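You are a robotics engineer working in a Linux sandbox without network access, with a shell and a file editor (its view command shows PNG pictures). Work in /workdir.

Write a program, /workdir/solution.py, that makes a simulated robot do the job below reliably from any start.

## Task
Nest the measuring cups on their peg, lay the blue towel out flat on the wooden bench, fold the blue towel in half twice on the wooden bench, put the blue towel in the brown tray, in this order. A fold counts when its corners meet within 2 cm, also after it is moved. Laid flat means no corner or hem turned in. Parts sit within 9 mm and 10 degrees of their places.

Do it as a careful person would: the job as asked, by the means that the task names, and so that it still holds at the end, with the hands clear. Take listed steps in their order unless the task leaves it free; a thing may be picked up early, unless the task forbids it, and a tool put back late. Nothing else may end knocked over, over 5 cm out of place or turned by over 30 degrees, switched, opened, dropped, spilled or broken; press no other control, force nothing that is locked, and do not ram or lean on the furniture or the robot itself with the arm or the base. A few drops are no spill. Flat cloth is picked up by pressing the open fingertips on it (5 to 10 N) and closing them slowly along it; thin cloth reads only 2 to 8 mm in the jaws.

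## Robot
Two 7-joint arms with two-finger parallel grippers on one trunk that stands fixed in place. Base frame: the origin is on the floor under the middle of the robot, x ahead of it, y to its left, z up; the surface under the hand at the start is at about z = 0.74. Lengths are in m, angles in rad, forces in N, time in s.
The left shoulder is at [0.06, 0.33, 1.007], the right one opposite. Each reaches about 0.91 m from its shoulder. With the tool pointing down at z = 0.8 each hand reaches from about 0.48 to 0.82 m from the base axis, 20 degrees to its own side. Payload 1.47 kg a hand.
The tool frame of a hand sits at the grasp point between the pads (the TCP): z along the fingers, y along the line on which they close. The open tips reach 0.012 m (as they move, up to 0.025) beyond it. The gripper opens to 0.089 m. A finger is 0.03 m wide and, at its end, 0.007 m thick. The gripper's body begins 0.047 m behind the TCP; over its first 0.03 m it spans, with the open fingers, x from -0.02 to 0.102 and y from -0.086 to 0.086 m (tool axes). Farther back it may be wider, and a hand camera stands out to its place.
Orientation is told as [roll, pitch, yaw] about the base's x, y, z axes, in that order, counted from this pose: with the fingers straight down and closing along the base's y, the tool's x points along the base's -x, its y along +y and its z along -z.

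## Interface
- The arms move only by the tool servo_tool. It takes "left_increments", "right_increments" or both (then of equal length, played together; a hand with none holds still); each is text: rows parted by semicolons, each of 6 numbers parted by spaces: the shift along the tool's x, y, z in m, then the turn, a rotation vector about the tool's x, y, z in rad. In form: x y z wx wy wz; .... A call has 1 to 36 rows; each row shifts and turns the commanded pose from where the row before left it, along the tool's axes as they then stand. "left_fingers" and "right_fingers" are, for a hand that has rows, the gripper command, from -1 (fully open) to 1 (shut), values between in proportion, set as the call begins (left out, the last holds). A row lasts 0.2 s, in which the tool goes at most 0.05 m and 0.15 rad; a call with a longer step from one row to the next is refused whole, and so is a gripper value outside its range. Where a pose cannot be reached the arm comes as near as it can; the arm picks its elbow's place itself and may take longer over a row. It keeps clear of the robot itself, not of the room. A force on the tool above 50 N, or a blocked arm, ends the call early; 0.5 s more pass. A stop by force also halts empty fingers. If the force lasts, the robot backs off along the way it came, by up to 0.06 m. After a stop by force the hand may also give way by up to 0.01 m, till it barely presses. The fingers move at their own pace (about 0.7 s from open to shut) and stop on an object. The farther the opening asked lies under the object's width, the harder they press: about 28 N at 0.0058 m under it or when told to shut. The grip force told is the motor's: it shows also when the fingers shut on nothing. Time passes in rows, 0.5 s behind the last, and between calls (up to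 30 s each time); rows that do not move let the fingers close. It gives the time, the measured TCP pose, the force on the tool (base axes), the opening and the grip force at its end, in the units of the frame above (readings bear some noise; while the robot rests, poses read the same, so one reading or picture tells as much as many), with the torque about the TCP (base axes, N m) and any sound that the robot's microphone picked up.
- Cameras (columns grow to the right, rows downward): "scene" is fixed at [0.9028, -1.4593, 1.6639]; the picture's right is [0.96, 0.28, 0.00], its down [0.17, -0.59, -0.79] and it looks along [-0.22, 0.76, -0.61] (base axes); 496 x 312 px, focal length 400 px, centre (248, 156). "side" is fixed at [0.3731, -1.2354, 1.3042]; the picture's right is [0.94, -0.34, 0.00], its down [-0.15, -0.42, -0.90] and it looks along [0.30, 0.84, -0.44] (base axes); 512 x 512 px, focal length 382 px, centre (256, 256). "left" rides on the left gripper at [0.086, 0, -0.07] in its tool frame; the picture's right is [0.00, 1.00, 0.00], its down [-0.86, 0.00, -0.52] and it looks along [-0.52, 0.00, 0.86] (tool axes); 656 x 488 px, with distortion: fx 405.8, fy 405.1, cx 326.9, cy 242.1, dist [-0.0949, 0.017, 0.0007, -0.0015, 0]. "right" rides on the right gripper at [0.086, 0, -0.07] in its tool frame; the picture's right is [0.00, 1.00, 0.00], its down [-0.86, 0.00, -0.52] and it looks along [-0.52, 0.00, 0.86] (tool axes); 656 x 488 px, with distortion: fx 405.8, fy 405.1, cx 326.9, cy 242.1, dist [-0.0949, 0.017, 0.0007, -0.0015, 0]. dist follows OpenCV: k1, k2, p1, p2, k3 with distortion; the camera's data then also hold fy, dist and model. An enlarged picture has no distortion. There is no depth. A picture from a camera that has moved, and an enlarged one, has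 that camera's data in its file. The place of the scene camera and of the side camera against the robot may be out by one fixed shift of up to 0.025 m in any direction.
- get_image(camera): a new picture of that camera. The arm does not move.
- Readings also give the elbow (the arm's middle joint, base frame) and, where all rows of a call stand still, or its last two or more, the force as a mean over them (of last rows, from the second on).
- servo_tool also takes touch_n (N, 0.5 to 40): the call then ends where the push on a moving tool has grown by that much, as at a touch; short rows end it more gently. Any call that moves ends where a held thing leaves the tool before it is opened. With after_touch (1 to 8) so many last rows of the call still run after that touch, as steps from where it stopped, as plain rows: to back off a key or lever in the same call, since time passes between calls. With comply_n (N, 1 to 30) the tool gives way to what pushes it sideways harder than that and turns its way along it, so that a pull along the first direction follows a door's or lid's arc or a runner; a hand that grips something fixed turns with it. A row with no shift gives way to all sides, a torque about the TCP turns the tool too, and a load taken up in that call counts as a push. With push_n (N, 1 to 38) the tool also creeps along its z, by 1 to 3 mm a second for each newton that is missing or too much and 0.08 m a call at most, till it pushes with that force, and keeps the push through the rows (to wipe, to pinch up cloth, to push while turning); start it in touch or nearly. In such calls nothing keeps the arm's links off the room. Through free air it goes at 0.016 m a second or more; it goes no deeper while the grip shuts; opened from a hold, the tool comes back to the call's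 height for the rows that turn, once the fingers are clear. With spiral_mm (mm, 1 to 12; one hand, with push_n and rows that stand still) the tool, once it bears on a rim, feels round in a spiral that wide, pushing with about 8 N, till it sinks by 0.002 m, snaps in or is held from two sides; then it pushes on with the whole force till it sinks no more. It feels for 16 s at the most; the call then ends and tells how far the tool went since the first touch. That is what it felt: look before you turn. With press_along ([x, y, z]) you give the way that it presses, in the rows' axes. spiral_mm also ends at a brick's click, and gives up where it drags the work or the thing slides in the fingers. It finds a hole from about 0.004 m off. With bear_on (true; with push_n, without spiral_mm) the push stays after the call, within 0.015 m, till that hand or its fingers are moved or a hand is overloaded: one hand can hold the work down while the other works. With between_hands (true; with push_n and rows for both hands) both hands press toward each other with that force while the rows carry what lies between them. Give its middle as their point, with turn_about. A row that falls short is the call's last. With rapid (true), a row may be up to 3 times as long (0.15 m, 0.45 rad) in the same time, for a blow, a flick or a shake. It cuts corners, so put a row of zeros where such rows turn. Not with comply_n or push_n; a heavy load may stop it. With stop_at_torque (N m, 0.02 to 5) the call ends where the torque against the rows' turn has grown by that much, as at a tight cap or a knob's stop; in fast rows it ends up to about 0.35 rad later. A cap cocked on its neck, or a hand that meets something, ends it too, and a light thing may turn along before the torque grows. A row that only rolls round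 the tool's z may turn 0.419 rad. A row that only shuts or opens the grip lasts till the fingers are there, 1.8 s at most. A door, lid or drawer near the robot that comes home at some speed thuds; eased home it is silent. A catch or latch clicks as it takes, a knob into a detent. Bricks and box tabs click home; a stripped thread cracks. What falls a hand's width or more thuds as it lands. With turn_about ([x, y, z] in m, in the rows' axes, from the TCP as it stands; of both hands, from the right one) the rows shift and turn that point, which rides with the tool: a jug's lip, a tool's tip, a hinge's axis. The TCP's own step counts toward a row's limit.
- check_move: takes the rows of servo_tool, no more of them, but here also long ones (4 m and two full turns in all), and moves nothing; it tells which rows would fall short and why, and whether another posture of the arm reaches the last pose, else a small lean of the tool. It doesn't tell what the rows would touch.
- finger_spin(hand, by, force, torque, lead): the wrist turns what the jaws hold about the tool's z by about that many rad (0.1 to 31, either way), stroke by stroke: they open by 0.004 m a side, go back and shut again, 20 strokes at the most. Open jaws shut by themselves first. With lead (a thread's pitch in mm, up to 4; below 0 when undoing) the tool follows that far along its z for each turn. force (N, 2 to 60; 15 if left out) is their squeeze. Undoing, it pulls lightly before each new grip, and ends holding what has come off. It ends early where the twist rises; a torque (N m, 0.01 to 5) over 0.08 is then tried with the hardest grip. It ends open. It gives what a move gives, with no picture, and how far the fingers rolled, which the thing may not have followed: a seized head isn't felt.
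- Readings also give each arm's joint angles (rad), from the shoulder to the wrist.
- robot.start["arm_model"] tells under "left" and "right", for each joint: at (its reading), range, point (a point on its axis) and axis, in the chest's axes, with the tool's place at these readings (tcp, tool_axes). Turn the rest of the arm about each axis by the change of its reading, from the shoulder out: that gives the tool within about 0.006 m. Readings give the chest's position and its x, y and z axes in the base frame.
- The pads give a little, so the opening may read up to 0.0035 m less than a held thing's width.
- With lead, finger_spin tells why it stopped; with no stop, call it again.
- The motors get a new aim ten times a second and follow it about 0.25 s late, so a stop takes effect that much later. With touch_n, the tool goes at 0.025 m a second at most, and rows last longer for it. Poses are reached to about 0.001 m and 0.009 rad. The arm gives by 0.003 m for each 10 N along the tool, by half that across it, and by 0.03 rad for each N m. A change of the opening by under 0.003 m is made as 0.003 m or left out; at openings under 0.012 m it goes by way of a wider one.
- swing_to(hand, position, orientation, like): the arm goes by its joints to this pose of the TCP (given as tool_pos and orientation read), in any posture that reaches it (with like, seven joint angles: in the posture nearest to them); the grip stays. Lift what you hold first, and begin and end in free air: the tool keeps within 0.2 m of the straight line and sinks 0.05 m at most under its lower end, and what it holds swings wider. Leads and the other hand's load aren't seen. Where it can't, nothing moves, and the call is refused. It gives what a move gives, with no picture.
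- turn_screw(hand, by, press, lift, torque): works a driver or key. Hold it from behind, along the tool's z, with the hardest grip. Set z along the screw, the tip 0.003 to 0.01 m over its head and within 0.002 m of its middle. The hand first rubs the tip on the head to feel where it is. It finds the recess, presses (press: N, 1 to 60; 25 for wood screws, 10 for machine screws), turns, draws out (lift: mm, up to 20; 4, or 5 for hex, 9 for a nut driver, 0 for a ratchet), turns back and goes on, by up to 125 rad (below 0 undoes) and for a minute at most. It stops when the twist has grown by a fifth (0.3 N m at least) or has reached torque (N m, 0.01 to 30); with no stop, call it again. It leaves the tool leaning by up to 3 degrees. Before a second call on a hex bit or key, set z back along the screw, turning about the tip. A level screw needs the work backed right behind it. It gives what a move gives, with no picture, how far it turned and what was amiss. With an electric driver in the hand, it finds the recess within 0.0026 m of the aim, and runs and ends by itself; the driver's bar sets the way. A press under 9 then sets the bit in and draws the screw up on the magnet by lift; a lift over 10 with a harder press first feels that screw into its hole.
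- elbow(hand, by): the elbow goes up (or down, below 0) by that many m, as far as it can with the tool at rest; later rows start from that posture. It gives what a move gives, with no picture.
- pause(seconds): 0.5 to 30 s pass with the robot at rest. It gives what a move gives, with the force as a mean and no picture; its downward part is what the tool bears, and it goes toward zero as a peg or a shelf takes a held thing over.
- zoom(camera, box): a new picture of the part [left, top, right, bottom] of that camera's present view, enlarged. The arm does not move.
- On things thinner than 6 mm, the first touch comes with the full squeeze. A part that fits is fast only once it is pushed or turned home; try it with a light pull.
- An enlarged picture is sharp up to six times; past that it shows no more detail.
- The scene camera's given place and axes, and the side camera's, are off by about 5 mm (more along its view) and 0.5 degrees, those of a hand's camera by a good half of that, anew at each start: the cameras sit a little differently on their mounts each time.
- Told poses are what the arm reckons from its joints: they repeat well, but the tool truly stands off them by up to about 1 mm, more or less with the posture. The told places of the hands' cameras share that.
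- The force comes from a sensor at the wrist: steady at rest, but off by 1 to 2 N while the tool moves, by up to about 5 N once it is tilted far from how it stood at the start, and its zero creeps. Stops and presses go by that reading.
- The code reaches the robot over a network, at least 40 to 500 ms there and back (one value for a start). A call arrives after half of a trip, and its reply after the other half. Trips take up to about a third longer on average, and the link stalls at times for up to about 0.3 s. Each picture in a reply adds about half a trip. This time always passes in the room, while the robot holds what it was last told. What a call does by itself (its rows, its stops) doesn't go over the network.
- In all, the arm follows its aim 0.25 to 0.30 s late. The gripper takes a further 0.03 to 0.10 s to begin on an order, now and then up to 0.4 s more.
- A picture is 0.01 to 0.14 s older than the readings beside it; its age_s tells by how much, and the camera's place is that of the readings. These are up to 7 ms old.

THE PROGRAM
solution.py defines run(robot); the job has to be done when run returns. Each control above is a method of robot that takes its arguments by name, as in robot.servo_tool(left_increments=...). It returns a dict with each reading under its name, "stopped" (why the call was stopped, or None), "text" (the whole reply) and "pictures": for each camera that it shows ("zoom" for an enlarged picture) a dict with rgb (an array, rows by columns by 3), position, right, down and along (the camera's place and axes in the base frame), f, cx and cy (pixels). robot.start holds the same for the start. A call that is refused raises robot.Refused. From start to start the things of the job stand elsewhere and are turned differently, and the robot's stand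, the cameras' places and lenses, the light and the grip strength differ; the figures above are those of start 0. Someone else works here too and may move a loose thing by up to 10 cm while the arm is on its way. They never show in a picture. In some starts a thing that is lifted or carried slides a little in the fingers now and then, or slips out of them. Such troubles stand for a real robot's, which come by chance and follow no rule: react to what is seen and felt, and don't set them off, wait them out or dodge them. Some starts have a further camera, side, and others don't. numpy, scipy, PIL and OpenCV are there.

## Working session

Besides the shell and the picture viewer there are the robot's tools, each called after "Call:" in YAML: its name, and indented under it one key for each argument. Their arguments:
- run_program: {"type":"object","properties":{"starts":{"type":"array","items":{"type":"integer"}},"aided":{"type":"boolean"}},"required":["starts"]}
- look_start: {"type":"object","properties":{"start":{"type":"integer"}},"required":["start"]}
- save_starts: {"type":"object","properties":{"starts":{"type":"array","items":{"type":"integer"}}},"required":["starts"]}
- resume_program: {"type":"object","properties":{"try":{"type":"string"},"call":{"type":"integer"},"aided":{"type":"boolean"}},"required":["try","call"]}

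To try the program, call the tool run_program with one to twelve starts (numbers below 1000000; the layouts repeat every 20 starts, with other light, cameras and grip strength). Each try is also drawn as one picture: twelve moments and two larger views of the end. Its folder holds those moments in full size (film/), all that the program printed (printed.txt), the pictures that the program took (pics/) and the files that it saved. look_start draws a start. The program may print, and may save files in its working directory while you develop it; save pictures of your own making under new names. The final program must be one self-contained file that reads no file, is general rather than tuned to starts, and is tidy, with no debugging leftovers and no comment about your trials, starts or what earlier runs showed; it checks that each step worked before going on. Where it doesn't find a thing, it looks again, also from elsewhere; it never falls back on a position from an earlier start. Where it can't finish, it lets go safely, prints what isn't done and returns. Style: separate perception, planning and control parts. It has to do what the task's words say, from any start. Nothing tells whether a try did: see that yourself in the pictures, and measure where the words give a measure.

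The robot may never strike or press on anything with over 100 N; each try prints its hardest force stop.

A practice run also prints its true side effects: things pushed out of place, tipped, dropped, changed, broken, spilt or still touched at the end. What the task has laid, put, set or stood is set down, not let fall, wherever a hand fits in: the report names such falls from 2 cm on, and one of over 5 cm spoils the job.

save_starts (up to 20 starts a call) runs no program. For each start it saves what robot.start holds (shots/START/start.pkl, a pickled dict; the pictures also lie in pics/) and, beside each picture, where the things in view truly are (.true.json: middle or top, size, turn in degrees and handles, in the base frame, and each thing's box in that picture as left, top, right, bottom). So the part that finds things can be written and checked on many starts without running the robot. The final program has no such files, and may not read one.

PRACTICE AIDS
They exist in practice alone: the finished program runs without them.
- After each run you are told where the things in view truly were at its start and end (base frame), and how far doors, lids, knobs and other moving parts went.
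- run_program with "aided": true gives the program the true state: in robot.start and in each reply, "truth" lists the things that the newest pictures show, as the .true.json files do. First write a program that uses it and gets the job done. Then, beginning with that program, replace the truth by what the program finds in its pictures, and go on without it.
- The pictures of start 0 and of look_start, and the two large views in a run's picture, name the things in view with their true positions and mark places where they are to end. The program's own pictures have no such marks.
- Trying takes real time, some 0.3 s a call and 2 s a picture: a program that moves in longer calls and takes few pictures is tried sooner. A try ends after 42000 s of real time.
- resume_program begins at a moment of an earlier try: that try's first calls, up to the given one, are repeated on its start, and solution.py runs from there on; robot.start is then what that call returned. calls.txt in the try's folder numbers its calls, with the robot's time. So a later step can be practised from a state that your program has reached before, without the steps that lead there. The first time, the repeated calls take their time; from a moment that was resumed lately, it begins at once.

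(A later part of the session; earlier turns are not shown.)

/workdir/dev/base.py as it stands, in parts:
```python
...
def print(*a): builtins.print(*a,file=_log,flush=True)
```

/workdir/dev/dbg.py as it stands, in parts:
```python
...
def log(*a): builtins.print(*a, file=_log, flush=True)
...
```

Call:
run_program:
  starts: [20,23,24,26,28,29,30,31,33,35,38,39]
  aided: true

```text
start 20: the program ran to its end; ended at 1162 s after 626 calls; force stops 0; side effects: none; picture: runs/038_start20/film.png
truly, at the start (base frame, m): teal measuring cup middle [0.438, 0.175, 0.784], turned -91.0 degrees; yellow measuring cup middle [0.403, 0.354, 0.772], turned -114.0 degrees; pink measuring cup middle [0.585, 0.193, 0.772], turned 179.0 degrees; orange measuring cup middle [0.678, 0.066, 0.756], turned 1.0 degrees; white measuring cup middle [0.668, 0.331, 0.772], turned 101.0 degrees; blue towel middle [0.412, -0.174, 0.765], its own corners [[0.491, -0.258, 0.741], [0.449, -0.118, 0.76], [0.411, -0.122, 0.815], [0.359, -0.29, 0.742]], 22% lying open; wooden bench top [0.665, -0.16, 0.74], turned -90.0 degrees; linen tray top [0.472, -0.551, 0.746], turned -80.0 degrees; cup board middle [0.535, 0.232, 0.746], turned -91.0 degrees
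truly, at the end (base frame, m): teal measuring cup middle [0.437, 0.178, 0.784], turned -91.0 degrees; yellow measuring cup middle [0.432, 0.179, 0.777], turned -91.0 degrees; pink measuring cup middle [0.429, 0.178, 0.782], turned -91.0 degrees; orange measuring cup middle [0.426, 0.178, 0.787], turned -91.0 degrees; white measuring cup middle [0.423, 0.178, 0.792], turned -91.0 degrees; blue towel middle [0.467, -0.549, 0.75], its own corners [[0.349, -0.488, 0.754], [0.351, -0.481, 0.749], [0.352, -0.48, 0.747], [0.345, -0.499, 0.747]], 26% lying open; wooden bench top [0.665, -0.16, 0.74], turned -90.0 degrees; linen tray top [0.472, -0.551, 0.746], turned -80.0 degrees; brown tray middle [0.472, -0.551, 0.757], turned -80.0 degrees; cup board middle [0.535, 0.235, 0.746], turned -91.0 degrees

start 23: the program ran to its end; ended at 806 s after 397 calls; force stops 1, the hardest at 55 N; side effects: none; picture: runs/038_start23/film.png
truly, at the start (base frame, m): teal measuring cup middle [0.407, 0.136, 0.784], turned -15.0 degrees; yellow measuring cup middle [0.496, 0.399, 0.768], turned 101.0 degrees; pink measuring cup middle [0.535, 0.227, 0.772], turned -180.0 degrees; orange measuring cup middle [0.712, 0.135, 0.756], turned 69.0 degrees; white measuring cup middle [0.661, 0.321, 0.772], turned 21.0 degrees; blue towel middle [0.475, -0.034, 0.759], its own corners [[0.553, -0.141, 0.741], [0.515, 0.031, 0.741], [0.579, 0.073, 0.76], [0.318, -0.08, 0.741]], 33% lying open; wooden bench top [0.665, -0.11, 0.74], turned -90.0 degrees; linen tray top [0.472, -0.387, 0.746], turned -108.0 degrees; brown tray middle [0.472, -0.387, 0.757], turned -108.0 degrees
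truly, at the end (base frame, m): teal measuring cup middle [0.381, 0.12, 0.779], turned -78.0 degrees; yellow measuring cup middle [0.376, 0.118, 0.772], turned -81.0 degrees; pink measuring cup middle [0.374, 0.115, 0.776], turned -83.0 degrees; orange measuring cup middle [0.37, 0.112, 0.781], turned -85.0 degrees; white measuring cup middle [0.368, 0.11, 0.785], turned -87.0 degrees; blue towel middle [0.511, -0.088, 0.742], its own corners [[0.283, -0.257, 0.746], [0.736, -0.252, 0.752], [0.739, 0.083, 0.743], [0.284, 0.075, 0.741]], 99% lying open; wooden bench top [0.665, -0.11, 0.74], turned -90.0 degrees; linen tray top [0.455, -0.389, 0.746], turned -102.0 degrees; brown tray middle [0.455, -0.389, 0.757], turned -102.0 degrees; cup board middle [0.485, 0.265, 0.746], turned -90.0 degrees

start 24: the program ran to its end; ended at 816 s after 368 calls; force stops 0; side effects: none; picture: runs/038_start24/film.png
truly, at the start (base frame, m): teal measuring cup middle [0.352, 0.195, 0.784], turned -29.0 degrees; yellow measuring cup middle [0.383, 0.382, 0.772], turned 137.0 degrees; pink measuring cup middle [0.511, 0.243, 0.772], turned 173.0 degrees; orange measuring cup middle [0.641, 0.104, 0.757], turned 31.0 degrees; white measuring cup middle [0.627, 0.388, 0.772], turned 152.0 degrees; blue towel middle [0.422, -0.187, 0.761], its own corners [[0.538, -0.233, 0.743], [0.421, -0.116, 0.759], [0.437, -0.127, 0.774], [0.382, -0.307, 0.761]], 26% lying open; wooden bench top [0.615, -0.11, 0.74], turned -90.0 degrees; linen tray top [0.398, -0.419, 0.746], turned -80.0 degrees; cup board middle [0.466, 0.288, 0.746], turned -97.0 degrees; brown tray middle [0.398, -0.419, 0.757], turned -80.0 degrees
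truly, at the end (base frame, m): teal measuring cup middle [0.352, 0.195, 0.784], turned -29.0 degrees; yellow measuring cup middle [0.349, 0.192, 0.777], turned -28.0 degrees; pink measuring cup middle [0.347, 0.189, 0.782], turned -29.0 degrees; orange measuring cup middle [0.345, 0.186, 0.787], turned -29.0 degrees; white measuring cup middle [0.343, 0.184, 0.792], turned -28.0 degrees; blue towel middle [0.4, -0.015, 0.75], its own corners [[0.537, 0.15, 0.741], [0.429, -0.109, 0.746], [0.372, -0.213, 0.741], [0.49, -0.049, 0.741]], 39% lying open; wooden bench top [0.615, -0.11, 0.74], turned -90.0 degrees; linen tray top [0.398, -0.419, 0.746], turned -80.0 degrees; cup board middle [0.466, 0.288, 0.746], turned -97.0 degrees; brown tray middle [0.398, -0.419, 0.757], turned -80.0 degrees

start 26: the program ran to its end; ended at 1100 s after 580 calls; force stops 1, the hardest at 76 N; side effects: none; picture: runs/038_start26/film.png
truly, at the start (base frame, m): teal measuring cup middle [0.335, 0.226, 0.784], turned -100.0 degrees; yellow measuring cup middle [0.357, 0.465, 0.764], turned 147.0 degrees; pink measuring cup middle [0.498, 0.286, 0.772], turned -178.0 degrees; orange measuring cup middle [0.682, 0.187, 0.757], turned 66.0 degrees; white measuring cup middle [0.595, 0.387, 0.772], turned -168.0 degrees; blue towel middle [0.435, -0.12, 0.762], its own corners [[0.552, -0.184, 0.741], [0.424, -0.073, 0.741], [0.46, -0.072, 0.774], [0.405, -0.251, 0.742]], 26% lying open; wooden bench top [0.615, -0.06, 0.74], turned -90.0 degrees; linen tray top [0.428, -0.435, 0.746], turned -88.0 degrees; cup board middle [0.447, 0.323, 0.746], turned -88.0 degrees
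truly, at the end (base frame, m): teal measuring cup middle [0.335, 0.226, 0.784], turned -100.0 degrees; yellow measuring cup middle [0.332, 0.226, 0.777], turned -101.0 degrees; pink measuring cup middle [0.33, 0.228, 0.782], turned -100.0 degrees; orange measuring cup middle [0.325, 0.228, 0.787], turned -100.0 degrees; white measuring cup middle [0.322, 0.227, 0.792], turned -100.0 degrees; blue towel middle [0.429, -0.433, 0.75], its own corners [[0.313, -0.361, 0.747], [0.327, -0.344, 0.749], [0.327, -0.344, 0.751], [0.325, -0.359, 0.751]], 27% lying open; wooden bench top [0.615, -0.06, 0.74], turned -90.0 degrees; linen tray top [0.428, -0.435, 0.746], turned -88.0 degrees; cup board middle [0.447, 0.323, 0.746], turned -88.0 degrees

start 28: the program ran to its end; ended at 1139 s after 580 calls; force stops 0; side effects: none; picture: runs/038_start28/film.png
truly, at the start (base frame, m): teal measuring cup middle [0.386, 0.244, 0.784], turned -91.0 degrees; yellow measuring cup middle [0.339, 0.402, 0.772], turned 115.0 degrees; pink measuring cup middle [0.518, 0.217, 0.772], turned 180.0 degrees; orange measuring cup middle [0.74, 0.286, 0.76], turned 86.0 degrees; white measuring cup middle [0.579, 0.368, 0.772], turned 114.0 degrees; blue towel middle [0.522, -0.045, 0.761], its own corners [[0.639, -0.107, 0.741], [0.522, 0.0, 0.741], [0.564, 0.016, 0.757], [0.427, -0.172, 0.742]], 30% lying open; wooden bench top [0.665, -0.06, 0.74], turned -90.0 degrees; linen tray top [0.459, -0.446, 0.746], turned -95.0 degrees; cup board middle [0.483, 0.301, 0.746], turned -91.0 degrees
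truly, at the end (base frame, m): teal measuring cup middle [0.385, 0.244, 0.784], turned -91.0 degrees; yellow measuring cup middle [0.381, 0.244, 0.777], turned -91.0 degrees; pink measuring cup middle [0.377, 0.244, 0.782], turned -91.0 degrees; orange measuring cup middle [0.374, 0.244, 0.787], turned -90.0 degrees; white measuring cup middle [0.371, 0.243, 0.792], turned -90.0 degrees; blue towel middle [0.462, -0.444, 0.751], its own corners [[0.362, -0.358, 0.747], [0.376, -0.344, 0.751], [0.366, -0.345, 0.752], [0.361, -0.372, 0.75]], 26% lying open; wooden bench top [0.665, -0.06, 0.74], turned -90.0 degrees; linen tray top [0.459, -0.446, 0.746], turned -95.0 degrees; cup board middle [0.483, 0.301, 0.746], turned -91.0 degrees

start 29: the program ran to its end; ended at 1169 s after 639 calls; force stops 0; side effects: none; picture: runs/038_start29/film.png
truly, at the start (base frame, m): teal measuring cup middle [0.313, 0.208, 0.784], turned -72.0 degrees; yellow measuring cup middle [0.353, 0.383, 0.772], turned -106.0 degrees; pink measuring cup middle [0.5, 0.227, 0.772], turned 177.0 degrees; orange measuring cup middle [0.645, 0.184, 0.772], turned 65.0 degrees; white measuring cup middle [0.531, 0.425, 0.759], turned -168.0 degrees; blue towel middle [0.495, -0.078, 0.762], its own corners [[0.562, -0.194, 0.741], [0.517, -0.029, 0.741], [0.559, -0.059, 0.788], [0.37, -0.167, 0.741]], 29% lying open; wooden bench top [0.615, -0.11, 0.74], turned -90.0 degrees; linen tray top [0.407, -0.401, 0.746], turned -79.0 degrees; cup board middle [0.452, 0.268, 0.746], turned -93.0 degrees; brown tray middle [0.407, -0.401, 0.757], turned -79.0 degrees
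truly, at the end (base frame, m): teal measuring cup middle [0.312, 0.208, 0.784], turned -72.0 degrees; yellow measuring cup middle [0.308, 0.206, 0.777], turned -72.0 degrees; pink measuring cup middle [0.306, 0.205, 0.782], turned -72.0 degrees; orange measuring cup middle [0.304, 0.204, 0.787], turned -75.0 degrees; white measuring cup middle [0.3, 0.202, 0.792], turned -73.0 degrees; blue towel middle [0.423, -0.357, 0.764], its own corners [[0.294, -0.328, 0.754], [0.443, -0.208, 0.762], [0.449, -0.221, 0.741], [0.326, -0.347, 0.757]], 26% lying open; wooden bench top [0.615, -0.11, 0.74], turned -90.0 degrees; linen tray top [0.407, -0.401, 0.746], turned -79.0 degrees; brown tray middle [0.407, -0.401, 0.757], turned -79.0 degrees; cup board middle [0.452, 0.268, 0.746], turned -93.0 degrees

start 30: the program ran to its end; ended at 1102 s after 522 calls; force stops 1, the hardest at 59 N; side effects: none; picture: runs/038_start30/film.png
truly, at the start (base frame, m): teal measuring cup middle [0.348, 0.191, 0.784], turned 13.0 degrees; yellow measuring cup middle [0.253, 0.378, 0.772], turned -159.0 degrees; pink measuring cup middle [0.49, 0.241, 0.772], turned -178.0 degrees; orange measuring cup middle [0.651, 0.224, 0.762], turned 150.0 degrees; white measuring cup middle [0.445, 0.413, 0.772], turned 175.0 degrees; blue towel middle [0.452, -0.117, 0.761], its own corners [[0.57, -0.157, 0.741], [0.447, -0.048, 0.748], [0.479, -0.055, 0.776], [0.416, -0.251, 0.742]], 26% lying open; wooden bench top [0.615, -0.11, 0.74], turned -90.0 degrees; linen tray top [0.425, -0.451, 0.746], turned -79.0 degrees; cup board middle [0.439, 0.279, 0.746], turned -88.0 degrees; brown tray middle [0.425, -0.451, 0.757], turned -79.0 degrees
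truly, at the end (base frame, m): teal measuring cup middle [0.348, 0.191, 0.784], turned 13.0 degrees; yellow measuring cup middle [0.348, 0.186, 0.777], turned 13.0 degrees; pink measuring cup middle [0.349, 0.183, 0.782], turned 13.0 degrees; orange measuring cup middle [0.351, 0.179, 0.787], turned 13.0 degrees; white measuring cup middle [0.352, 0.177, 0.792], turned 13.0 degrees; blue towel middle [0.518, -0.189, 0.751], its own corners [[0.293, -0.258, 0.742], [0.552, -0.206, 0.741], [0.706, -0.203, 0.742], [0.495, -0.212, 0.741]], 33% lying open; wooden bench top [0.615, -0.11, 0.74], turned -90.0 degrees; linen tray top [0.425, -0.451, 0.746], turned -79.0 degrees; brown tray middle [0.425, -0.451, 0.757], turned -79.0 degrees; cup board middle [0.439, 0.279, 0.746], turned -88.0 degrees

start 31: the program ran to its end; ended at 719 s after 360 calls; force stops 0; side effects: blue towel on the floor; picture: runs/038_start31/film.png
truly, at the start (base frame, m): teal measuring cup middle [0.38, 0.239, 0.784], turned -95.0 degrees; yellow measuring cup middle [0.357, 0.411, 0.772], turned 110.0 degrees; pink measuring cup middle [0.547, 0.182, 0.772], turned -36.0 degrees; orange measuring cup middle [0.685, 0.122, 0.756], turned 25.0 degrees; white measuring cup middle [0.564, 0.385, 0.772], turned 65.0 degrees; blue towel middle [0.438, -0.072, 0.76], its own corners [[0.534, -0.13, 0.765], [0.435, -0.024, 0.744], [0.473, -0.025, 0.756], [0.366, -0.194, 0.741]], 27% lying open; wooden bench top [0.665, -0.06, 0.74], turned -90.0 degrees; linen tray top [0.474, -0.368, 0.746], turned -69.0 degrees; cup board middle [0.482, 0.288, 0.746], turned -95.0 degrees; brown tray middle [0.474, -0.368, 0.757], turned -69.0 degrees
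truly, at the end (base frame, m): teal measuring cup middle [0.38, 0.239, 0.784], turned -95.0 degrees; yellow measuring cup middle [0.376, 0.239, 0.777], turned -95.0 degrees; pink measuring cup middle [0.372, 0.239, 0.782], turned -95.0 degrees; orange measuring cup middle [0.369, 0.238, 0.787], turned -97.0 degrees; white measuring cup middle [0.366, 0.239, 0.792], turned -96.0 degrees; blue towel middle [0.226, -0.072, 0.048], its own corners [[0.203, -0.042, 0.05], [0.328, -0.027, 0.001], [0.14, -0.171, 0.047], [0.329, -0.154, 0.001]], 20% lying open; wooden bench top [0.665, -0.06, 0.74], turned -90.0 degrees; linen tray top [0.475, -0.371, 0.746], turned -70.0 degrees; cup board middle [0.482, 0.288, 0.746], turned -95.0 degrees

start 33: the program ran to its end; ended at 1074 s after 645 calls; force stops 0; side effects: none; picture: runs/038_start33/film.png
truly, at the start (base frame, m): teal measuring cup middle [0.373, 0.189, 0.784], turned -83.0 degrees; yellow measuring cup middle [0.335, 0.376, 0.772], turned -141.0 degrees; pink measuring cup middle [0.505, 0.226, 0.772], turned -173.0 degrees; orange measuring cup middle [0.685, 0.184, 0.76], turned 51.0 degrees; white measuring cup middle [0.617, 0.324, 0.772], turned 81.0 degrees; blue towel middle [0.371, -0.082, 0.761], its own corners [[0.462, -0.164, 0.741], [0.386, -0.009, 0.741], [0.412, -0.04, 0.768], [0.274, -0.188, 0.741]], 25% lying open; wooden bench top [0.615, -0.11, 0.74], turned -90.0 degrees; linen tray top [0.397, -0.45, 0.746], turned -85.0 degrees; cup board middle [0.451, 0.259, 0.746], turned -83.0 degrees
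truly, at the end (base frame, m): teal measuring cup middle [0.372, 0.189, 0.784], turned -83.0 degrees; yellow measuring cup middle [0.368, 0.189, 0.777], turned -83.0 degrees; pink measuring cup middle [0.365, 0.188, 0.782], turned -83.0 degrees; orange measuring cup middle [0.362, 0.188, 0.787], turned -83.0 degrees; white measuring cup middle [0.359, 0.187, 0.792], turned -83.0 degrees; blue towel middle [0.4, -0.446, 0.749], its own corners [[0.287, -0.37, 0.752], [0.289, -0.372, 0.749], [0.289, -0.369, 0.753], [0.292, -0.366, 0.753]], 26% lying open; wooden bench top [0.615, -0.11, 0.74], turned -90.0 degrees; linen tray top [0.397, -0.45, 0.746], turned -85.0 degrees; cup board middle [0.451, 0.259, 0.746], turned -83.0 degrees

start 35: the program ran to its end; ended at 1153 s after 686 calls; force stops 3, the hardest at 65 N; side effects: none; picture: runs/038_start35/film.png
truly, at the start (base frame, m): teal measuring cup middle [0.371, 0.283, 0.784], turned -77.0 degrees; yellow measuring cup middle [0.34, 0.459, 0.772], turned -125.0 degrees; pink measuring cup middle [0.528, 0.322, 0.772], turned -134.0 degrees; orange measuring cup middle [0.703, 0.327, 0.757], turned 111.0 degrees; white measuring cup middle [0.527, 0.509, 0.772], turned 163.0 degrees; blue towel middle [0.467, 0.046, 0.76], its own corners [[0.565, -0.033, 0.742], [0.468, 0.096, 0.741], [0.508, 0.103, 0.761], [0.375, -0.062, 0.742]], 28% lying open; wooden bench top [0.615, -0.01, 0.74], turned -90.0 degrees; linen tray top [0.401, -0.383, 0.746], turned -79.0 degrees; cup board middle [0.451, 0.362, 0.746], turned -77.0 degrees
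truly, at the end (base frame, m): teal measuring cup middle [0.371, 0.283, 0.784], turned -76.0 degrees; yellow measuring cup middle [0.367, 0.281, 0.777], turned -76.0 degrees; pink measuring cup middle [0.364, 0.281, 0.782], turned -77.0 degrees; orange measuring cup middle [0.361, 0.279, 0.787], turned -77.0 degrees; white measuring cup middle [0.358, 0.28, 0.792], turned -77.0 degrees; blue towel middle [0.409, -0.379, 0.751], its own corners [[0.294, -0.315, 0.748], [0.315, -0.295, 0.756], [0.286, -0.317, 0.749], [0.287, -0.318, 0.751]], 27% lying open; wooden bench top [0.615, -0.01, 0.74], turned -90.0 degrees; linen tray top [0.401, -0.383, 0.746], turned -79.0 degrees; brown tray middle [0.401, -0.383, 0.757], turned -79.0 degrees; cup board middle [0.451, 0.362, 0.746], turned -77.0 degrees

start 38: the program ran to its end; ended at 1094 s after 613 calls; force stops 1, the hardest at 89 N; side effects: none; picture: runs/038_start38/film.png
truly, at the start (base frame, m): teal measuring cup middle [0.338, 0.207, 0.784], turned -90.0 degrees; yellow measuring cup middle [0.345, 0.406, 0.765], turned -131.0 degrees; pink measuring cup middle [0.485, 0.226, 0.772], turned -180.0 degrees; orange measuring cup middle [0.701, 0.199, 0.76], turned 76.0 degrees; white measuring cup middle [0.583, 0.383, 0.772], turned 138.0 degrees; blue towel middle [0.382, -0.082, 0.761], its own corners [[0.464, -0.185, 0.751], [0.416, -0.026, 0.741], [0.464, -0.032, 0.767], [0.289, -0.173, 0.741]], 29% lying open; wooden bench top [0.615, -0.11, 0.74], turned -90.0 degrees; linen tray top [0.434, -0.419, 0.746], turned -78.0 degrees; cup board middle [0.435, 0.265, 0.746], turned -90.0 degrees
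truly, at the end (base frame, m): teal measuring cup middle [0.338, 0.207, 0.784], turned -90.0 degrees; yellow measuring cup middle [0.333, 0.207, 0.777], turned -90.0 degrees; pink measuring cup middle [0.33, 0.208, 0.782], turned -91.0 degrees; orange measuring cup middle [0.327, 0.207, 0.787], turned -90.0 degrees; white measuring cup middle [0.324, 0.206, 0.792], turned -90.0 degrees; blue towel middle [0.452, -0.373, 0.764], its own corners [[0.303, -0.369, 0.75], [0.413, -0.267, 0.773], [0.444, -0.242, 0.773], [0.321, -0.404, 0.749]], 29% lying open; wooden bench top [0.615, -0.11, 0.74], turned -90.0 degrees; linen tray top [0.434, -0.419, 0.746], turned -78.0 degrees; cup board middle [0.435, 0.265, 0.746], turned -90.0 degrees

start 39: the program ran to its end; ended at 1129 s after 591 calls; force stops 0; side effects: none; picture: runs/038_start39/film.png
truly, at the start (base frame, m): teal measuring cup middle [0.388, 0.235, 0.784], turned -119.0 degrees; yellow measuring cup middle [0.391, 0.443, 0.762], turned 175.0 degrees; pink measuring cup middle [0.543, 0.263, 0.772], turned -176.0 degrees; orange measuring cup middle [0.665, 0.171, 0.772], turned -21.0 degrees; white measuring cup middle [0.566, 0.443, 0.772], turned 170.0 degrees; blue towel middle [0.486, -0.116, 0.762], its own corners [[0.607, -0.145, 0.747], [0.479, -0.038, 0.747], [0.506, -0.052, 0.77], [0.472, -0.264, 0.741]], 26% lying open; wooden bench top [0.665, -0.06, 0.74], turned -90.0 degrees; linen tray top [0.468, -0.441, 0.746], turned -108.0 degrees; cup board middle [0.49, 0.297, 0.746], turned -86.0 degrees
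truly, at the end (base frame, m): teal measuring cup middle [0.388, 0.235, 0.784], turned -119.0 degrees; yellow measuring cup middle [0.384, 0.237, 0.777], turned -119.0 degrees; pink measuring cup middle [0.381, 0.239, 0.782], turned -119.0 degrees; orange measuring cup middle [0.378, 0.24, 0.787], turned -119.0 degrees; white measuring cup middle [0.375, 0.241, 0.792], turned -118.0 degrees; blue towel middle [0.452, -0.009, 0.747], its own corners [[0.431, -0.188, 0.741], [0.283, 0.063, 0.757], [0.291, 0.134, 0.741], [0.449, -0.19, 0.743]], 42% lying open; wooden bench top [0.665, -0.06, 0.74], turned -90.0 degrees; linen tray top [0.468, -0.441, 0.746], turned -108.0 degrees; cup board middle [0.49, 0.297, 0.746], turned -86.0 degrees
```

```bash
cd /workdir; cat > tmp/tests.py <<'EOF'
import re,glob,ast,sys,numpy as np
R={}
for d in sorted(glob.glob(f'/workdir/runs/{sys.argv[1]}_*')):
    cur=None
    for l in open(d+'/log.txt'):
        m=re.match(r'ACTION test (\w+) inset (\S+) two (\d)',l)
        if m: cur=dict(s=d.split('start')[1],inset=m.group(2),two=m.group(3)); R.setdefault(m.group(1),[]).append(cur)
        m=re.match(r'  M \w+ (\w+) TL,TR,BL,BR (\[.*?\]) x (\[.*?\]) z (\[.*?\]) op (\S+) (\S+)',l)
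        if m: cur[m.group(1)]=[np.array(ast.literal_eval(m.group(k))) for k in (2,3,4)]+[float(m.group(5)),float(m.group(6))]
        m=re.match(r'  SHOT (\d+) \w+ both',l)
        if m: cur['shot']=m.group(1)
for k in sorted(R):
    print('==',k)
    for c in R[k]:
        if 'both' not in c: print('  s'+c['s'],'none'); continue
        b,o=c['before'],c['both']; f=c.get('lifted',o)
        print('  s%s:%-2s in%s before %s gathered %s  lifted-min %s x %s  op %.1f/%.1f -> %.1f/%.1f'%(c['s'],c['shot'],c['inset'][2:],b[0]-168,b[0]-o[0],f[0]-f[0].min(),f[1]-f[1].min(),o[3]*1000,o[4]*1000,f[3]*1000,f[4]*1000))
EOF
python3 tmp/tests.py 038
```

```text
== A
  s20:2  in012 before [ 1 -7  0  1] gathered [18 17 17 16]  lifted-min [5 0 4 9] x [3 3 0 0]  op 2.8/5.2 -> 2.8/5.2
  s26:13 in012 before [ -2 -12   1   3] gathered [18 21 19 21]  lifted-min [21  0 26 29] x [19  0 25 26]  op 5.6/12.4 -> 5.6/12.4
  s28:13 in012 before [-4 -6  6 -3] gathered [32 15 24 15]  lifted-min [ 0 19 20 22] x [ 0  5 19 20]  op 4.4/4.4 -> 4.4/4.4
  s30:2  in012 before [ 0  1  3 -1] gathered [17 17 17 17]  lifted-min [0 2 3 0] x [0 2 0 2]  op 4.8/6.0 -> 4.8/6.0
  s33:11 in02 before [ -1 -21   3  -1] gathered [21 17 21 20]  lifted-min [12  0 20 18] x [ 0  0 13  4]  op 4.0/4.0 -> 4.0/4.0
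  s35:17 in02 before [ 1  0  3 -1] gathered [21 32 10 12]  lifted-min [27  0 52 44] x [31  0 41 29]  op 0.3/6.5 -> 0.3/2.4
  s38:7  in012 before [-14   3   6  -3] gathered [26 21 24 17]  lifted-min [ 0 24 24 22] x [0 4 4 7]  op 5.1/4.8 -> 5.1/4.8
  s39:11 in02 before [-4  2  0  0] gathered [24 20 20 19]  lifted-min [ 0 23 25 24] x [ 0 25 13 27]  op 9.2/12.1 -> 9.2/12.1
== B
  s20:5  in02 before [ 1 -7 -2  1] gathered [34 34 31 33]  lifted-min [6 0 6 8] x [1 2 1 0]  op 4.4/4.4 -> 4.4/4.4
  s26:22 in02 before [ 7 -7 -2  4] gathered [32 25 21 22]  lifted-min [ 1  0  5 16] x [10  0 13 16]  op 6.4/4.8 -> 6.4/3.6
  s28:16 in02 before [-2 -2  8 -7] gathered [25 26 25 22]  lifted-min [ 0  1 15  0] x [ 8  0 27 14]  op 3.2/13.6 -> 3.2/13.6
  s29:19 in012 before [-9  6  6 -5] gathered [32 43 30 32]  lifted-min [ 0 15 21 16] x [ 0 18 24 23]  op 4.8/5.3 -> 4.8/5.3
  s30:11 in02 before [-6  2  1  1] gathered [22 23 22 24]  lifted-min [ 0 12 27 23] x [ 0  8 14 24]  op 4.4/12.8 -> 4.4/12.8
  s33:2  in012 before [ 2 -2  0  2] gathered [33 30 28 23]  lifted-min [ 3  0  6 13] x [0 4 2 7]  op 4.8/4.0 -> 4.8/4.0
  s35:14 in012 before [ 0  0  3 -1] gathered [32 28 30 27]  lifted-min [0 0 4 0] x [2 0 3 0]  op 3.1/6.1 -> 3.1/4.1
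  s38:16 in02 before [-13   4   4  -2] gathered [23 23 20 23]  lifted-min [ 0 24 37 28] x [ 0  8 21 19]  op 4.1/12.2 -> 4.1/12.2
  s39:8  in012 before [-4  1  1  0] gathered [33 35 33 35]  lifted-min [0 5 6 5] x [1 0 6 2]  op 3.6/5.3 -> 3.6/5.3
== C
  s20:8  in012 before [ 0 -7 -1  1] gathered [35 37 33 35]  lifted-min [13  0 12  9] x [0 6 1 3]  op 4.0/4.4 -> 4.0/4.4
  s26:2  in012 before [-1  0  5 -4] gathered [39 35 39 30]  lifted-min [0 8 6 8] x [0 0 3 4]  op 4.0/4.4 -> 4.0/4.4
  s28:19 in012 before [-2  0  8 -6] gathered [30 36 27 19]  lifted-min [ 6  0 23 11] x [10  0 25 16]  op 4.8/4.0 -> 4.8/4.0
  s29:10 in02 before [-8  6  5 -3] gathered [31 44 28 31]  lifted-min [ 0  8 15 12] x [ 0 14 14 12]  op 4.4/4.1 -> 4.4/4.1
  s30:20 in012 before [-19   4   3   0] gathered [30 39 22 22]  lifted-min [ 0 18 32 33] x [ 0  4 18 25]  op 2.8/4.0 -> 2.8/4.0
  s33:22 in02 before [ 2 -8  0  0] gathered [36 37 34 37]  lifted-min [8 0 8 8] x [0 4 7 6]  op 4.0/4.8 -> 4.0/4.8
  s35:11 in02 before [-3 -2  1 -4] gathered [33 33 33 28]  lifted-min [0 3 5 4] x [7 0 9 1]  op 4.4/4.4 -> 4.4/4.4
  s38:25 in012 before [-28   2   6  -2] gathered [26 22 22 18]  lifted-min [ 0 45 46 47] x [ 0 21 29 35]  op 3.1/3.7 -> 3.1/3.7
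  s39:5  in02 before [-5  0  3 -4] gathered [33 36 31 27]  lifted-min [0 0 9 3] x [ 8  0 11  2]  op 4.1/4.1 -> 4.1/4.1
== D
  s20:11 in02 before [ 2 -6  0  1] gathered [33 34 31 33]  lifted-min [10  0  9  7] x [0 3 1 1]  op 4.0/4.8 -> 4.0/4.8
  s26:10 in02 before [  0 -11   2   1] gathered [20 19 20 20]  lifted-min [18  0 27 27] x [16  0 23 23]  op 5.6/12.0 -> 5.6/11.6
  s28:22 in02 before [-3 -3  3 -3] gathered [21 15  7 11]  lifted-min [ 0  8 32 19] x [ 0 38 27 59]  op 6.4/2.8 -> 6.4/2.8
  s29:2  in012 before [ 1 -1 -3  4] gathered [18 33 16 25]  lifted-min [17  0 15 14] x [7 0 7 4]  op 4.1/4.4 -> 4.1/4.4
  s33:14 in012 before [ 2 -6  0  2] gathered [19 27 19 21]  lifted-min [19  0 17 15] x [1 0 9 5]  op 4.0/4.8 -> 4.0/4.8
  s35:8  in012 before [ 0 -1  2 -2] gathered [33 32 33 31]  lifted-min [0 3 2 2] x [0 1 0 1]  op 5.1/5.1 -> 5.1/5.1
  s38:4  in02 before [-15   2   5  -2] gathered [20 23 22 21]  lifted-min [ 0 20 20 20] x [0 2 5 8]  op 5.1/4.1 -> 5.1/4.1
  s39:2  in012 before [-1 -2  4 -4] gathered [18 17 19 15]  lifted-min [0 2 4 2] x [2 0 3 1]  op 3.6/4.8 -> 3.6/4.8
== E
  s20:14 in012 before [ 11 -42 -11   7] gathered [31 19 18 25]  lifted-min [50  0 42 44] x [19  0 13 16]  op 4.0/4.4 -> 4.0/4.4
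  s26:19 in012 before [ 5 -9 -1  3] gathered [32 35 30 32]  lifted-min [ 0  0  0 15] x [ 6  0  7 16]  op 3.6/14.0 -> 3.6/12.8
  s28:25 in012 before [-8 -5  7 -6] gathered [29 33 25 23]  lifted-min [ 0  4 20 16] x [ 0 12 17 26]  op 3.2/4.4 -> 3.2/4.4
  s29:22 in02 before [-8  6  5 -3] gathered [41 37 37 34]  lifted-min [ 0 22 20 21] x [ 0 20 22 23]  op 4.1/7.7 -> 4.1/7.7
  s30:8  in012 before [-2  2  1  0] gathered [32 35 21 29]  lifted-min [ 0  3 18 13] x [2 0 5 8]  op 2.4/4.0 -> 2.4/4.0
  s31:10 in02 before [ 8 -9  2  2] gathered [39 43 37 41]  lifted-min [16  0 13 18] x [ 0  7  4 14]  op 4.8/4.8 -> 4.8/4.5
  s33:5  in02 before [ 3 -6  1  0] gathered [37 44 36 40]  lifted-min [21  0 20 14] x [ 7  0 10  1]  op 4.0/4.4 -> 4.0/4.4
  s35:5  in02 before [-6  2  3 -2] gathered [42 38 35 36]  lifted-min [ 0 19 18 18] x [0 4 5 6]  op 4.4/5.1 -> 4.4/5.1
  s38:13 in012 before [-19   2   3  -1] gathered [36 38 34 37]  lifted-min [ 0 25 24 24] x [ 0  7  6 17]  op 4.4/5.1 -> 4.4/5.1
== F
  s20:17 in02 before [ 15 -24  -7   8] gathered [32 21 25 14]  lifted-min [35  0 17 44] x [ 0  2  0 23]  op 3.6/4.8 -> 3.6/4.0
  s26:28 in02 before [ 0 -4  2  2] gathered [21 28 20 22]  lifted-min [11  0 14 12] x [16  0 19 15]  op 5.2/4.8 -> 5.2/4.8
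  s28:28 in02 before [-11  -8   4  -4] gathered [22 24 22 21]  lifted-min [ 0  1 15  8] x [ 0 11 12 27]  op 5.2/4.4 -> 5.2/4.4
  s29:13 in012 before [-7  4  2 -2] gathered [23 22 22 21]  lifted-min [ 0 18 23 21] x [ 0 20 31 26]  op 3.6/12.4 -> 3.6/12.4
  s30:17 in02 before [-16   2   2   1] gathered [16 19 18 21]  lifted-min [ 0 25 35 30] x [ 0 11 28 30]  op 2.8/13.2 -> 2.8/13.2
  s31:7  in012 before [ 5 -8 -2 -2] gathered [24 24 18 19]  lifted-min [17  0 17 17] x [7 0 9 7]  op 5.3/3.9 -> 5.3/3.9
  s33:25 in012 before [-2 -5  0 -7] gathered [15 13 16 12]  lifted-min [3 2 4 0] x [0 2 8 0]  op 4.0/5.2 -> 4.0/5.2
  s35:2  in012 before [ 0 -1  4 -4] gathered [30 19 16 14]  lifted-min [ 0 18 21 20] x [0 5 4 6]  op 4.1/2.7 -> 4.1/2.7
  s38:22 in02 before [-24   5   6  -4] gathered [22 21 12 11]  lifted-min [ 0 31 55 47] x [ 0 10 39 33]  op 3.1/4.1 -> 3.1/3.1
  s39:25 in012 before [-12   5   6  -6] gathered [17 22 18 22]  lifted-min [ 0 12 17  1] x [ 0 11 13 10]  op 2.4/12.4 -> 2.4/12.4
== G
  s20:19 in012 before [ 16 -22 -11   9] gathered [17 21  6 12]  lifted-min [40  0 36 45] x [ 0  7  3 34]  op 3.2/2.8 -> 3.2/2.8
  s26:7  in012 before [ 0 -2 -3  4] gathered [19 20  6 13]  lifted-min [ 0  2 16 26] x [ 0 12  8 22]  op 3.6/2.4 -> 3.6/2.4
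  s28:1  in012 before [ 2 -3  6 -6] gathered [18 20  9 10]  lifted-min [ 1  0 17  7] x [ 0  1 13  4]  op 4.4/2.8 -> 4.4/2.8
  s29:4  in02 before [ 3 -4 -3  5] gathered [19 20  9 13]  lifted-min [ 1  0 14 15] x [ 0  4  9 10]  op 4.4/2.7 -> 4.1/2.7
  s31:4  in02 before [ 3 -3  3 -2] gathered [19 19 19 17]  lifted-min [3 0 2 3] x [3 0 5 1]  op 4.5/5.9 -> 4.5/5.9
  s33:16 in02 before [ 5 -6 -1  3] gathered [19 24 14 22]  lifted-min [17  0 18 10] x [ 1  0 12  4]  op 4.0/4.4 -> 4.0/2.8
  s35:28 in02 before [ 4 -4 -5  6] gathered [32 19 33 12]  lifted-min [10 15  0 32] x [ 1 12  0 34]  op 6.1/3.1 -> 6.1/3.1
  s38:1  in012 before [-8  3  3 -4] gathered [12 23  4 12]  lifted-min [ 0  3 23  7] x [ 3  0 11  7]  op 3.7/2.7 -> 3.7/2.7
  s39:22 in02 before [-10   7   3  -2] gathered [14 23  9 21]  lifted-min [ 0  9 30  6] x [ 0 36 18 37]  op 4.4/2.7 -> 4.4/2.7
== H
  s20:22 in02 before [ 13 -30  -4   4] gathered [38 32 35 36]  lifted-min [37  0 23 30] x [20  0 16 22]  op 4.8/4.4 -> 4.8/4.4
  s26:16 in02 before [ -5 -15  -1   4] gathered [35 33 32 34]  lifted-min [15  0 22 21] x [27  0 31 24]  op 4.4/8.0 -> 4.4/8.0
  s28:4  in02 before [-1 -4  6 -5] gathered [41 29 38 28]  lifted-min [ 2  0 24 22] x [ 5  0 30 21]  op 4.4/11.6 -> 4.4/9.2
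  s29:25 in012 before [-9  6  4 -4] gathered [36 35 37 31]  lifted-min [ 0 16 12 10] x [ 0 25 21 22]  op 4.4/11.6 -> 4.4/11.6
  s30:5  in02 before [-2  3  1  1] gathered [50 51 45 47]  lifted-min [1 0 7 1] x [4 0 4 2]  op 4.4/4.8 -> 4.4/4.8
  s31:2  in012 before [ 3 -1  1  1] gathered [51 47 47 45]  lifted-min [0 2 1 6] x [0 7 4 8]  op 3.9/4.8 -> 3.9/4.8
  s33:8  in012 before [ 3 -6 -3  0] gathered [29 38 26 32]  lifted-min [18  0 31 31] x [ 0  3 18 15]  op 3.6/12.0 -> 3.6/12.0
  s35:26 in012 before [  6 -12  -5   6] gathered [24 26 21 28]  lifted-min [21  0 22 15] x [24  0 22 24]  op 3.1/4.1 -> 3.1/4.1
  s38:10 in02 before [-14   4   6  -4] gathered [32 29 33 24]  lifted-min [ 0 19 36 35] x [ 0  0 20 22]  op 4.8/11.9 -> 4.8/11.6
  s39:20 in012 before [-10   6   6  -6] gathered [44 42 45 31]  lifted-min [ 0 22 21 19] x [ 0 12 17 13]  op 4.1/4.1 -> 4.1/4.1
== I
  s26:25 in012 before [-3 -6 -1  4] gathered [15 18 10 16]  lifted-min [ 1  0  8 12] x [ 8  0 11 16]  op 5.2/3.2 -> 5.2/3.2
  s28:7  in012 before [-4 -6  6 -4] gathered [14 14  8 10]  lifted-min [ 0  0 27 18] x [ 5  0 30 24]  op 4.4/2.8 -> 4.4/2.8
  s29:16 in02 before [-10   6   6  -5] gathered [23 30 23 20]  lifted-min [ 0 28 23 26] x [ 0 25 27 30]  op 4.4/4.8 -> 4.4/4.8
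  s30:14 in012 before [-13   3   2   1] gathered [16 19 18 18]  lifted-min [ 0 20 32 31] x [ 0  9 20 28]  op 5.6/12.8 -> 5.6/12.8
  s33:28 in02 before [ 1 -2  2 -3] gathered [18 14 17 15]  lifted-min [1 2 3 0] x [1 2 8 0]  op 3.6/6.8 -> 3.6/6.8
  s35:23 in02 before [  3 -16   0   2] gathered [18 23 18 23]  lifted-min [23  0 29 25] x [23  0 29 27]  op 2.7/12.9 -> 2.7/12.9
  s38:19 in012 before [-19   5   5  -3] gathered [14 18 16 18]  lifted-min [ 0 30 42 34] x [ 0  9 27 24]  op 4.1/12.9 -> 4.1/12.9
  s39:17 in02 before [-13   7   7  -7] gathered [16 22 18 21]  lifted-min [ 0 26 20 18] x [ 0 13 16 17]  op 4.1/10.9 -> 4.1/4.4
== J
  s26:5  in02 before [-4 -5 -3 -4] gathered [18 29 19 19]  lifted-min [16  0 15 13] x [10  0 10 10]  op 6.4/6.0 -> 6.4/4.0
  s28:10 in02 before [-5 -8  5 -2] gathered [12 14 10 11]  lifted-min [ 1  0 20 16] x [ 7  0 31 25]  op 6.4/2.8 -> 6.4/2.8
  s29:7  in012 before [-3 -3  0  2] gathered [16 14  8 10]  lifted-min [ 0  0 20 14] x [ 0  1 19 11]  op 4.1/2.7 -> 4.1/2.7
  s30:23 in02 before [-35 -18  -4  -5] gathered [ 9 16 11 16]  lifted-min [ 0 10 29 25] x [ 1  0 22 21]  op 6.4/5.2 -> 6.4/4.8
  s33:19 in012 before [ 4 -5  0  2] gathered [20 29 19 23]  lifted-min [16  0 14 14] x [ 2  0 11  6]  op 4.8/3.6 -> 4.4/3.6
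  s35:20 in012 before [  0 -22   1   0] gathered [15 16 16 17]  lifted-min [21  0 33 32] x [28  0 36 33]  op 4.4/12.9 -> 4.4/12.9
  s38:28 in02 before [-22   5   8  -5] gathered [17 22 22 22]  lifted-min [ 0 22 25 12] x [ 0  7 26 14]  op 2.7/11.2 -> 2.7/11.2
  s39:14 in012 before [-16   6   2  -1] gathered [19 21 20 20]  lifted-min [ 0 22 24 24] x [ 0  4 23  9]  op 3.2/10.9 -> 3.2/10.9
```

```bash
cd /workdir; grep -n "above 50\|overload\|force on the tool rose\|stopped.*50 N\|blocked" runs/038_start*/log.txt | cut -c1-420; grep -h "^CUPS" runs/038_start*/log.txt | tr '\n' ' '; cat runs/038_start38/printed.txt | head
```

```text
CUPS True CUPS True CUPS True CUPS True CUPS True CUPS True CUPS True CUPS True CUPS True CUPS True CUPS True CUPS True 
```

```bash
cd /workdir; grep -h "stopped" runs/038_start*/log.txt | sed -E 's/.*(stopped.*)/\1/; s/[0-9.]+/N/g' | cut -c1-110 | sort | uniq -c; for s in 23 26 30 35 38; do echo "== $s"; grep -n -B3 -A1 "force on the tool [^c]" runs/038_start$s/log.txt | cut -c1-400; done
```

```text
      5 stopped in row N (left hand): the force on the tool changed by as much as was asked; the commanded pose now l 
     24 stopped in row N (left hand): the force on the tool changed by as much as was asked; the commanded pose now li
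      3 stopped in row N (left hand): the force on the tool passed its limit at N N (the readings are from after the  
      7 stopped in row N (left hand): the held thing left the tool; the commanded pose is now the measured one 
      1 stopped in row N (right hand): the force on the tool changed by as much as was asked; the commanded pose now  
     11 stopped in row N (right hand): the force on the tool changed by as much as was asked; the commanded pose now l
      4 stopped in row N (right hand): the force on the tool passed its limit at N N (the readings are from after the 
      8 stopped in row N (right hand): the held thing left the tool; the commanded pose is now the measured one 
== 23
478-RESULT flat False True look 16 t 513.5
479-ACTION fold1
480-#349 t=710.3 w=2 servo[12] right_fi=-0.04 left_fin=-0.04 l [0.513 0.026 0.873] [ 0.   -0.    1.47] F[ 0.6 -0.1  0.4] op0.0464/0 q[ 0.4  0.4  0.2  1.9 -0.1  0.9 -1. ] | r [ 0.481 -0.263  0.874] [-0.   -0.   -1.68] F[-0.6  0.6 -0.1] op0.0464/0 q[ 0.1 -0.   0.1  2.3  0.   0.8 -1.3]  
481:#350 t=712.1 w=3 servo[5]  l [0.511 0.026 0.775] [ 0.   -0.    1.47] F[ 0.5 -0.3 -0.2] op0.0464/0 q[ 0.4  0.5  0.2  1.9 -0.1  0.7 -1. ] | r [ 0.487 -0.263  0.797] [-0.02 -0.01 -1.67] F[0.2 0.6 2.6] op0.0517/1 q[ 0.1  0.2  0.1  2.4 -0.   0.6 -1.3] stopped in row 5 (right hand): the force on the tool passed its limit at 55 N (the readings are from after the 
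482-#351 t=713.7 w=4 servo[4] push_n=8 left_fin=-0.04 right_fi=-0.04 l [0.511 0.026 0.764] [ 0.   -0.    1.47] F[-1.2  1.4  8.2] op0.0468/2 q[ 0.4  0.5  0.2  1.9 -0.1  0.7 -1. ] | r [ 0.485 -0.263  0.798] [-0.02 -0.02 -1.67] F[-4.4 -0.5  7.9] op0.0477/3 q[ 0.1  0.2  0.1  2.4 -0.   0.6 -1.3]  
== 26
286-LOOK 8 call 199 t=420 held [] area 0.336 open 0.34  [[0.267, -0.17, 0.742], [0.27, -0.17, 0.741], [0.273, 0.071, 0.741], [0.271, 0.069, 0.742]]
287-  QUAD sides [0.228 0.249 0.227 0.199] gaps [ 3. 12.  7.  2.] len [230 229 229 230 228 230 226 226 226 228] wid [202 208 213 216 224 228 231 236 240 242]
288-#200 t=423.4 w=3 servo[12] left_fin=1.0 right_fi=1.0 l [0.456 0.046 0.827] [0.03 0.01 1.59] F[  8.5  26.6 -12.5] op0.0000/22 q[-0.1  0.4  0.7  2.1 -0.3  0.8 -0.7] | r [ 0.451 -0.153  0.84 ] [ 0.02  0.08 -1.59] F[ -9.6 -26.9  12.2] op0.0000/19 q[ 0.2  0.   0.2  2.4  0.1  0.6 -1.2]  
289:#201 t=424.6 w=1 servo[3]  l [0.451 0.048 0.874] [ 0.04 -0.03  1.6 ] F[0.2 1.  5.6] op0.0000/0 q[-0.1  0.3  0.8  2.1 -0.2  0.9 -0.8] stopped in row 3 (left hand): the force on the tool passed its limit at 76 N (the readings are from after the  
290-#202 t=426.4 w=2 swing[]  l [0.51  0.33  1.049] [ 0.    0.   -3.14] F[-0.2  0.2 -1.2] op0.0000/0 q[-0.1 -0.1  0.1  1.9  0.   1.3 -0. ]  
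== 30
680-LOOK 23 call 492 t=1034 held [] area 0.362 open 0.36  [[0.303, -0.248, 0.741], [0.323, -0.264, 0.747], [0.335, 0.007, 0.741], [0.313, -0.021, 0.741]]
681-  QUAD sides [0.23  0.286 0.23  0.198] gaps [ 2. 22. 25.  2.] len [218 230 228 232 233 230 231 232 228 233] wid [205 214 223 231 237 247 255 263 271 256]
682-#493 t=1037.8 w=3 servo[12] left_fin=1.0 right_fi=1.0 l [ 0.507 -0.037  0.828] [0.02 0.02 1.55] F[ 7.7 26.  -7.3] op0.0000/11 q[ 0.4  0.6  0.4  1.7 -0.2  0.9 -0.8] | r [ 0.486 -0.236  0.839] [ 0.01  0.07 -1.64] F[ -6.7 -25.1   7.9] op0.0000/14 q[ 0.3  0.1 -0.1  2.4  0.1  0.7 -1.4]  
683:#494 t=1039.2 w=1 servo[3]  l [ 0.506 -0.029  0.881] [ 0.04 -0.04  1.57] F[ 2.8 12.9  7.3] op0.0000/11 q[ 0.4  0.5  0.4  1.6 -0.2  1.1 -0.8] stopped in row 3 (right hand): the force on the tool passed its limit at 59 N (the readings are from after the 
684-#495 t=1041.2 w=2 swing[]  l [0.509 0.33  1.05 ] [ 0.    0.   -3.14] F[0.6 0.3 0.5] op0.0000/12 q[-0.  -0.1  0.   1.9  0.   1.3  0. ]  
== 35
360-LOOK 10 call 259 t=442 held [] area 0.338 open 0.34  [[0.271, -0.099, 0.743], [0.273, -0.098, 0.741], [0.274, 0.14, 0.741], [0.269, 0.125, 0.745]]
361-  QUAD sides [0.221 0.25  0.232 0.202] gaps [ 2.  9. 12.  4.] len [229 229 224 232 230 224 226 226 228 229] wid [204 212 214 218 225 230 232 236 242 242]
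362-#260 t=445.3 w=3 servo[12] left_fin=1.0 right_fi=1.0 l [0.449 0.118 0.826] [ 0.03 -0.01  1.61] F[  8.7  19.8 -15.1] op0.0000/15 q[-0.1  0.2  0.6  2.3 -0.1  0.7 -0.9] | r [ 0.453 -0.078  0.843] [ 0.02  0.07 -1.56] F[ -8.4 -20.9  14.8] op0.0000/17 q[ 1.1  0.2 -0.6  2.3  0.2  0.7 -1.2]  
363:#261 t=446.2 w=1 servo[3]  l [0.446 0.128 0.859] [ 0.06 -0.08  1.65] F[ 5.1  2.9 -3.6] op0.0000/15 q[-0.1  0.1  0.6  2.2 -0.1  0.9 -0.9] stopped in row 3 (right hand): the force on the tool passed its limit at 65 N (the readings are from after the 
364-#262 swing_to REFUSED it found no way there; nothing moved
--
553-LOOK 18 call 400 t=697 held [] area 0.353 open 0.35  [[0.264, -0.113, 0.743], [0.265, -0.113, 0.741], [0.269, 0.14, 0.741], [0.267, 0.137, 0.744]]
554-  QUAD sides [0.232 0.26  0.219 0.209] gaps [ 3. 11.  8.  3.] len [229 228 227 226 234 226 224 226 228 229] wid [212 218 222 226 233 238 244 248 254 254]
555-#401 t=699.9 w=3 servo[12] left_fin=1.0 right_fi=1.0 l [0.45  0.113 0.829] [0.03 0.   1.6 ] F[  8.9  20.  -11.3] op0.0000/16 q[ 0.3  0.2  0.2  2.3 -0.   0.7 -1. ] | r [ 0.435 -0.088  0.841] [ 0.03  0.06 -1.58] F[ -8.9 -20.8  11.6] op0.0000/16 q[ 0.5  0.1  0.   2.4  0.1  0.6 -1.1]  
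556:#402 t=701.0 w=1 servo[3]  l [0.447 0.111 0.893] [ 0.03 -0.02  1.6 ] F[ 1.6 -2.3  4.6] op0.0000/17 q[ 0.3  0.   0.2  2.2 -0.   0.9 -1. ] stopped in row 3 (right hand): the force on the tool passed its limit at 51 N (the readings are from after the 
557-#403 t=703.0 w=2 swing[]  l [0.51 0.33 1.05] [ 0.    0.   -3.14] F[ 0.1 -0.5 -0.1] op0.0000/16 q[ 0.  -0.1 -0.   1.9 -0.   1.3  0. ]  
--
847-LOOK 28 call 624 t=1046 held [] area 0.316 open 0.31  [[0.262, -0.108, 0.741], [0.284, -0.126, 0.741], [0.335, 0.141, 0.741], [0.338, 0.143, 0.743]]
848-  QUAD sides [0.187 0.306 0.223 0.171] gaps [ 4. 14. 33.  6.] len [220 221 211 204 201 201 196 207 218 218] wid [177 198 213 230 247 254 263 268 275 266]
849-#625 t=1050.9 w=4 servo[18] left_fin=1.0 right_fi=1.0 l [0.452 0.063 0.822] [0.04 0.02 1.4 ] F[ 11.8  27.9 -20.2] op0.0000/12 q[-0.   0.3  0.6  2.2 -0.2  0.8 -1. ] | r [ 0.439 -0.111  0.846] [ 0.01  0.11 -1.8 ] F[-12.1 -28.9  19.7] op0.0000/15 q[ 1.   0.  -0.5  2.4  0.2  0.6 -1. ]  
850:#626 t=1051.8 w=1 servo[4]  l [0.448 0.068 0.841] [0.07 0.   1.42] F[-0.9 -1.9 -1.8] op0.0000/0 q[-0.   0.3  0.6  2.1 -0.2  0.9 -1. ] stopped in row 2 (left hand): the force on the tool passed its limit at 59 N (the readings are from after the  
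851-#627 swing_to REFUSED it found no way there; nothing moved
== 38
485-LOOK 16 call 347 t=663 held [] area 0.341 open 0.34  [[0.288, -0.19, 0.741], [0.31, -0.206, 0.741], [0.309, 0.075, 0.741], [0.289, 0.039, 0.741]]
486-  QUAD sides [0.197 0.272 0.233 0.189] gaps [ 8. 20. 18. 10.] len [221 227 222 225 232 230 224 227 227 230] wid [184 199 211 223 234 246 257 268 278 249]
487-#348 t=667.1 w=3 servo[12] left_fin=1.0 right_fi=1.0 l [0.44  0.027 0.823] [0.04 0.   1.61] F[  6.1  22.8 -15. ] op0.0000/18 q[ 0.2  0.3  0.5  2.1 -0.2  0.8 -0.7] | r [ 0.469 -0.158  0.843] [ 0.02  0.08 -1.57] F[ -5.8 -23.6  14.6] op0.0000/18 q[ 0.5  0.1 -0.1  2.4  0.1  0.7 -1.3]  
488:#349 t=668.2 w=1 servo[4]  l [0.443 0.02  0.883] [ 0.04 -0.01  1.62] F[ 1.1  4.3 10. ] op0.0000/0 q[ 0.1  0.2  0.6  2.  -0.1  0.9 -0.8] stopped in row 3 (left hand): the force on the tool passed its limit at 89 N (the readings are from after the  
489-#350 t=669.8 w=2 swing[]  l [0.511 0.329 1.05 ] [ 0.   -0.    3.14] F[-0.4 -0.5 -0.2] op0.0000/0 q[ 0.  -0.1 -0.   1.9 -0.   1.3  0. ]  
```

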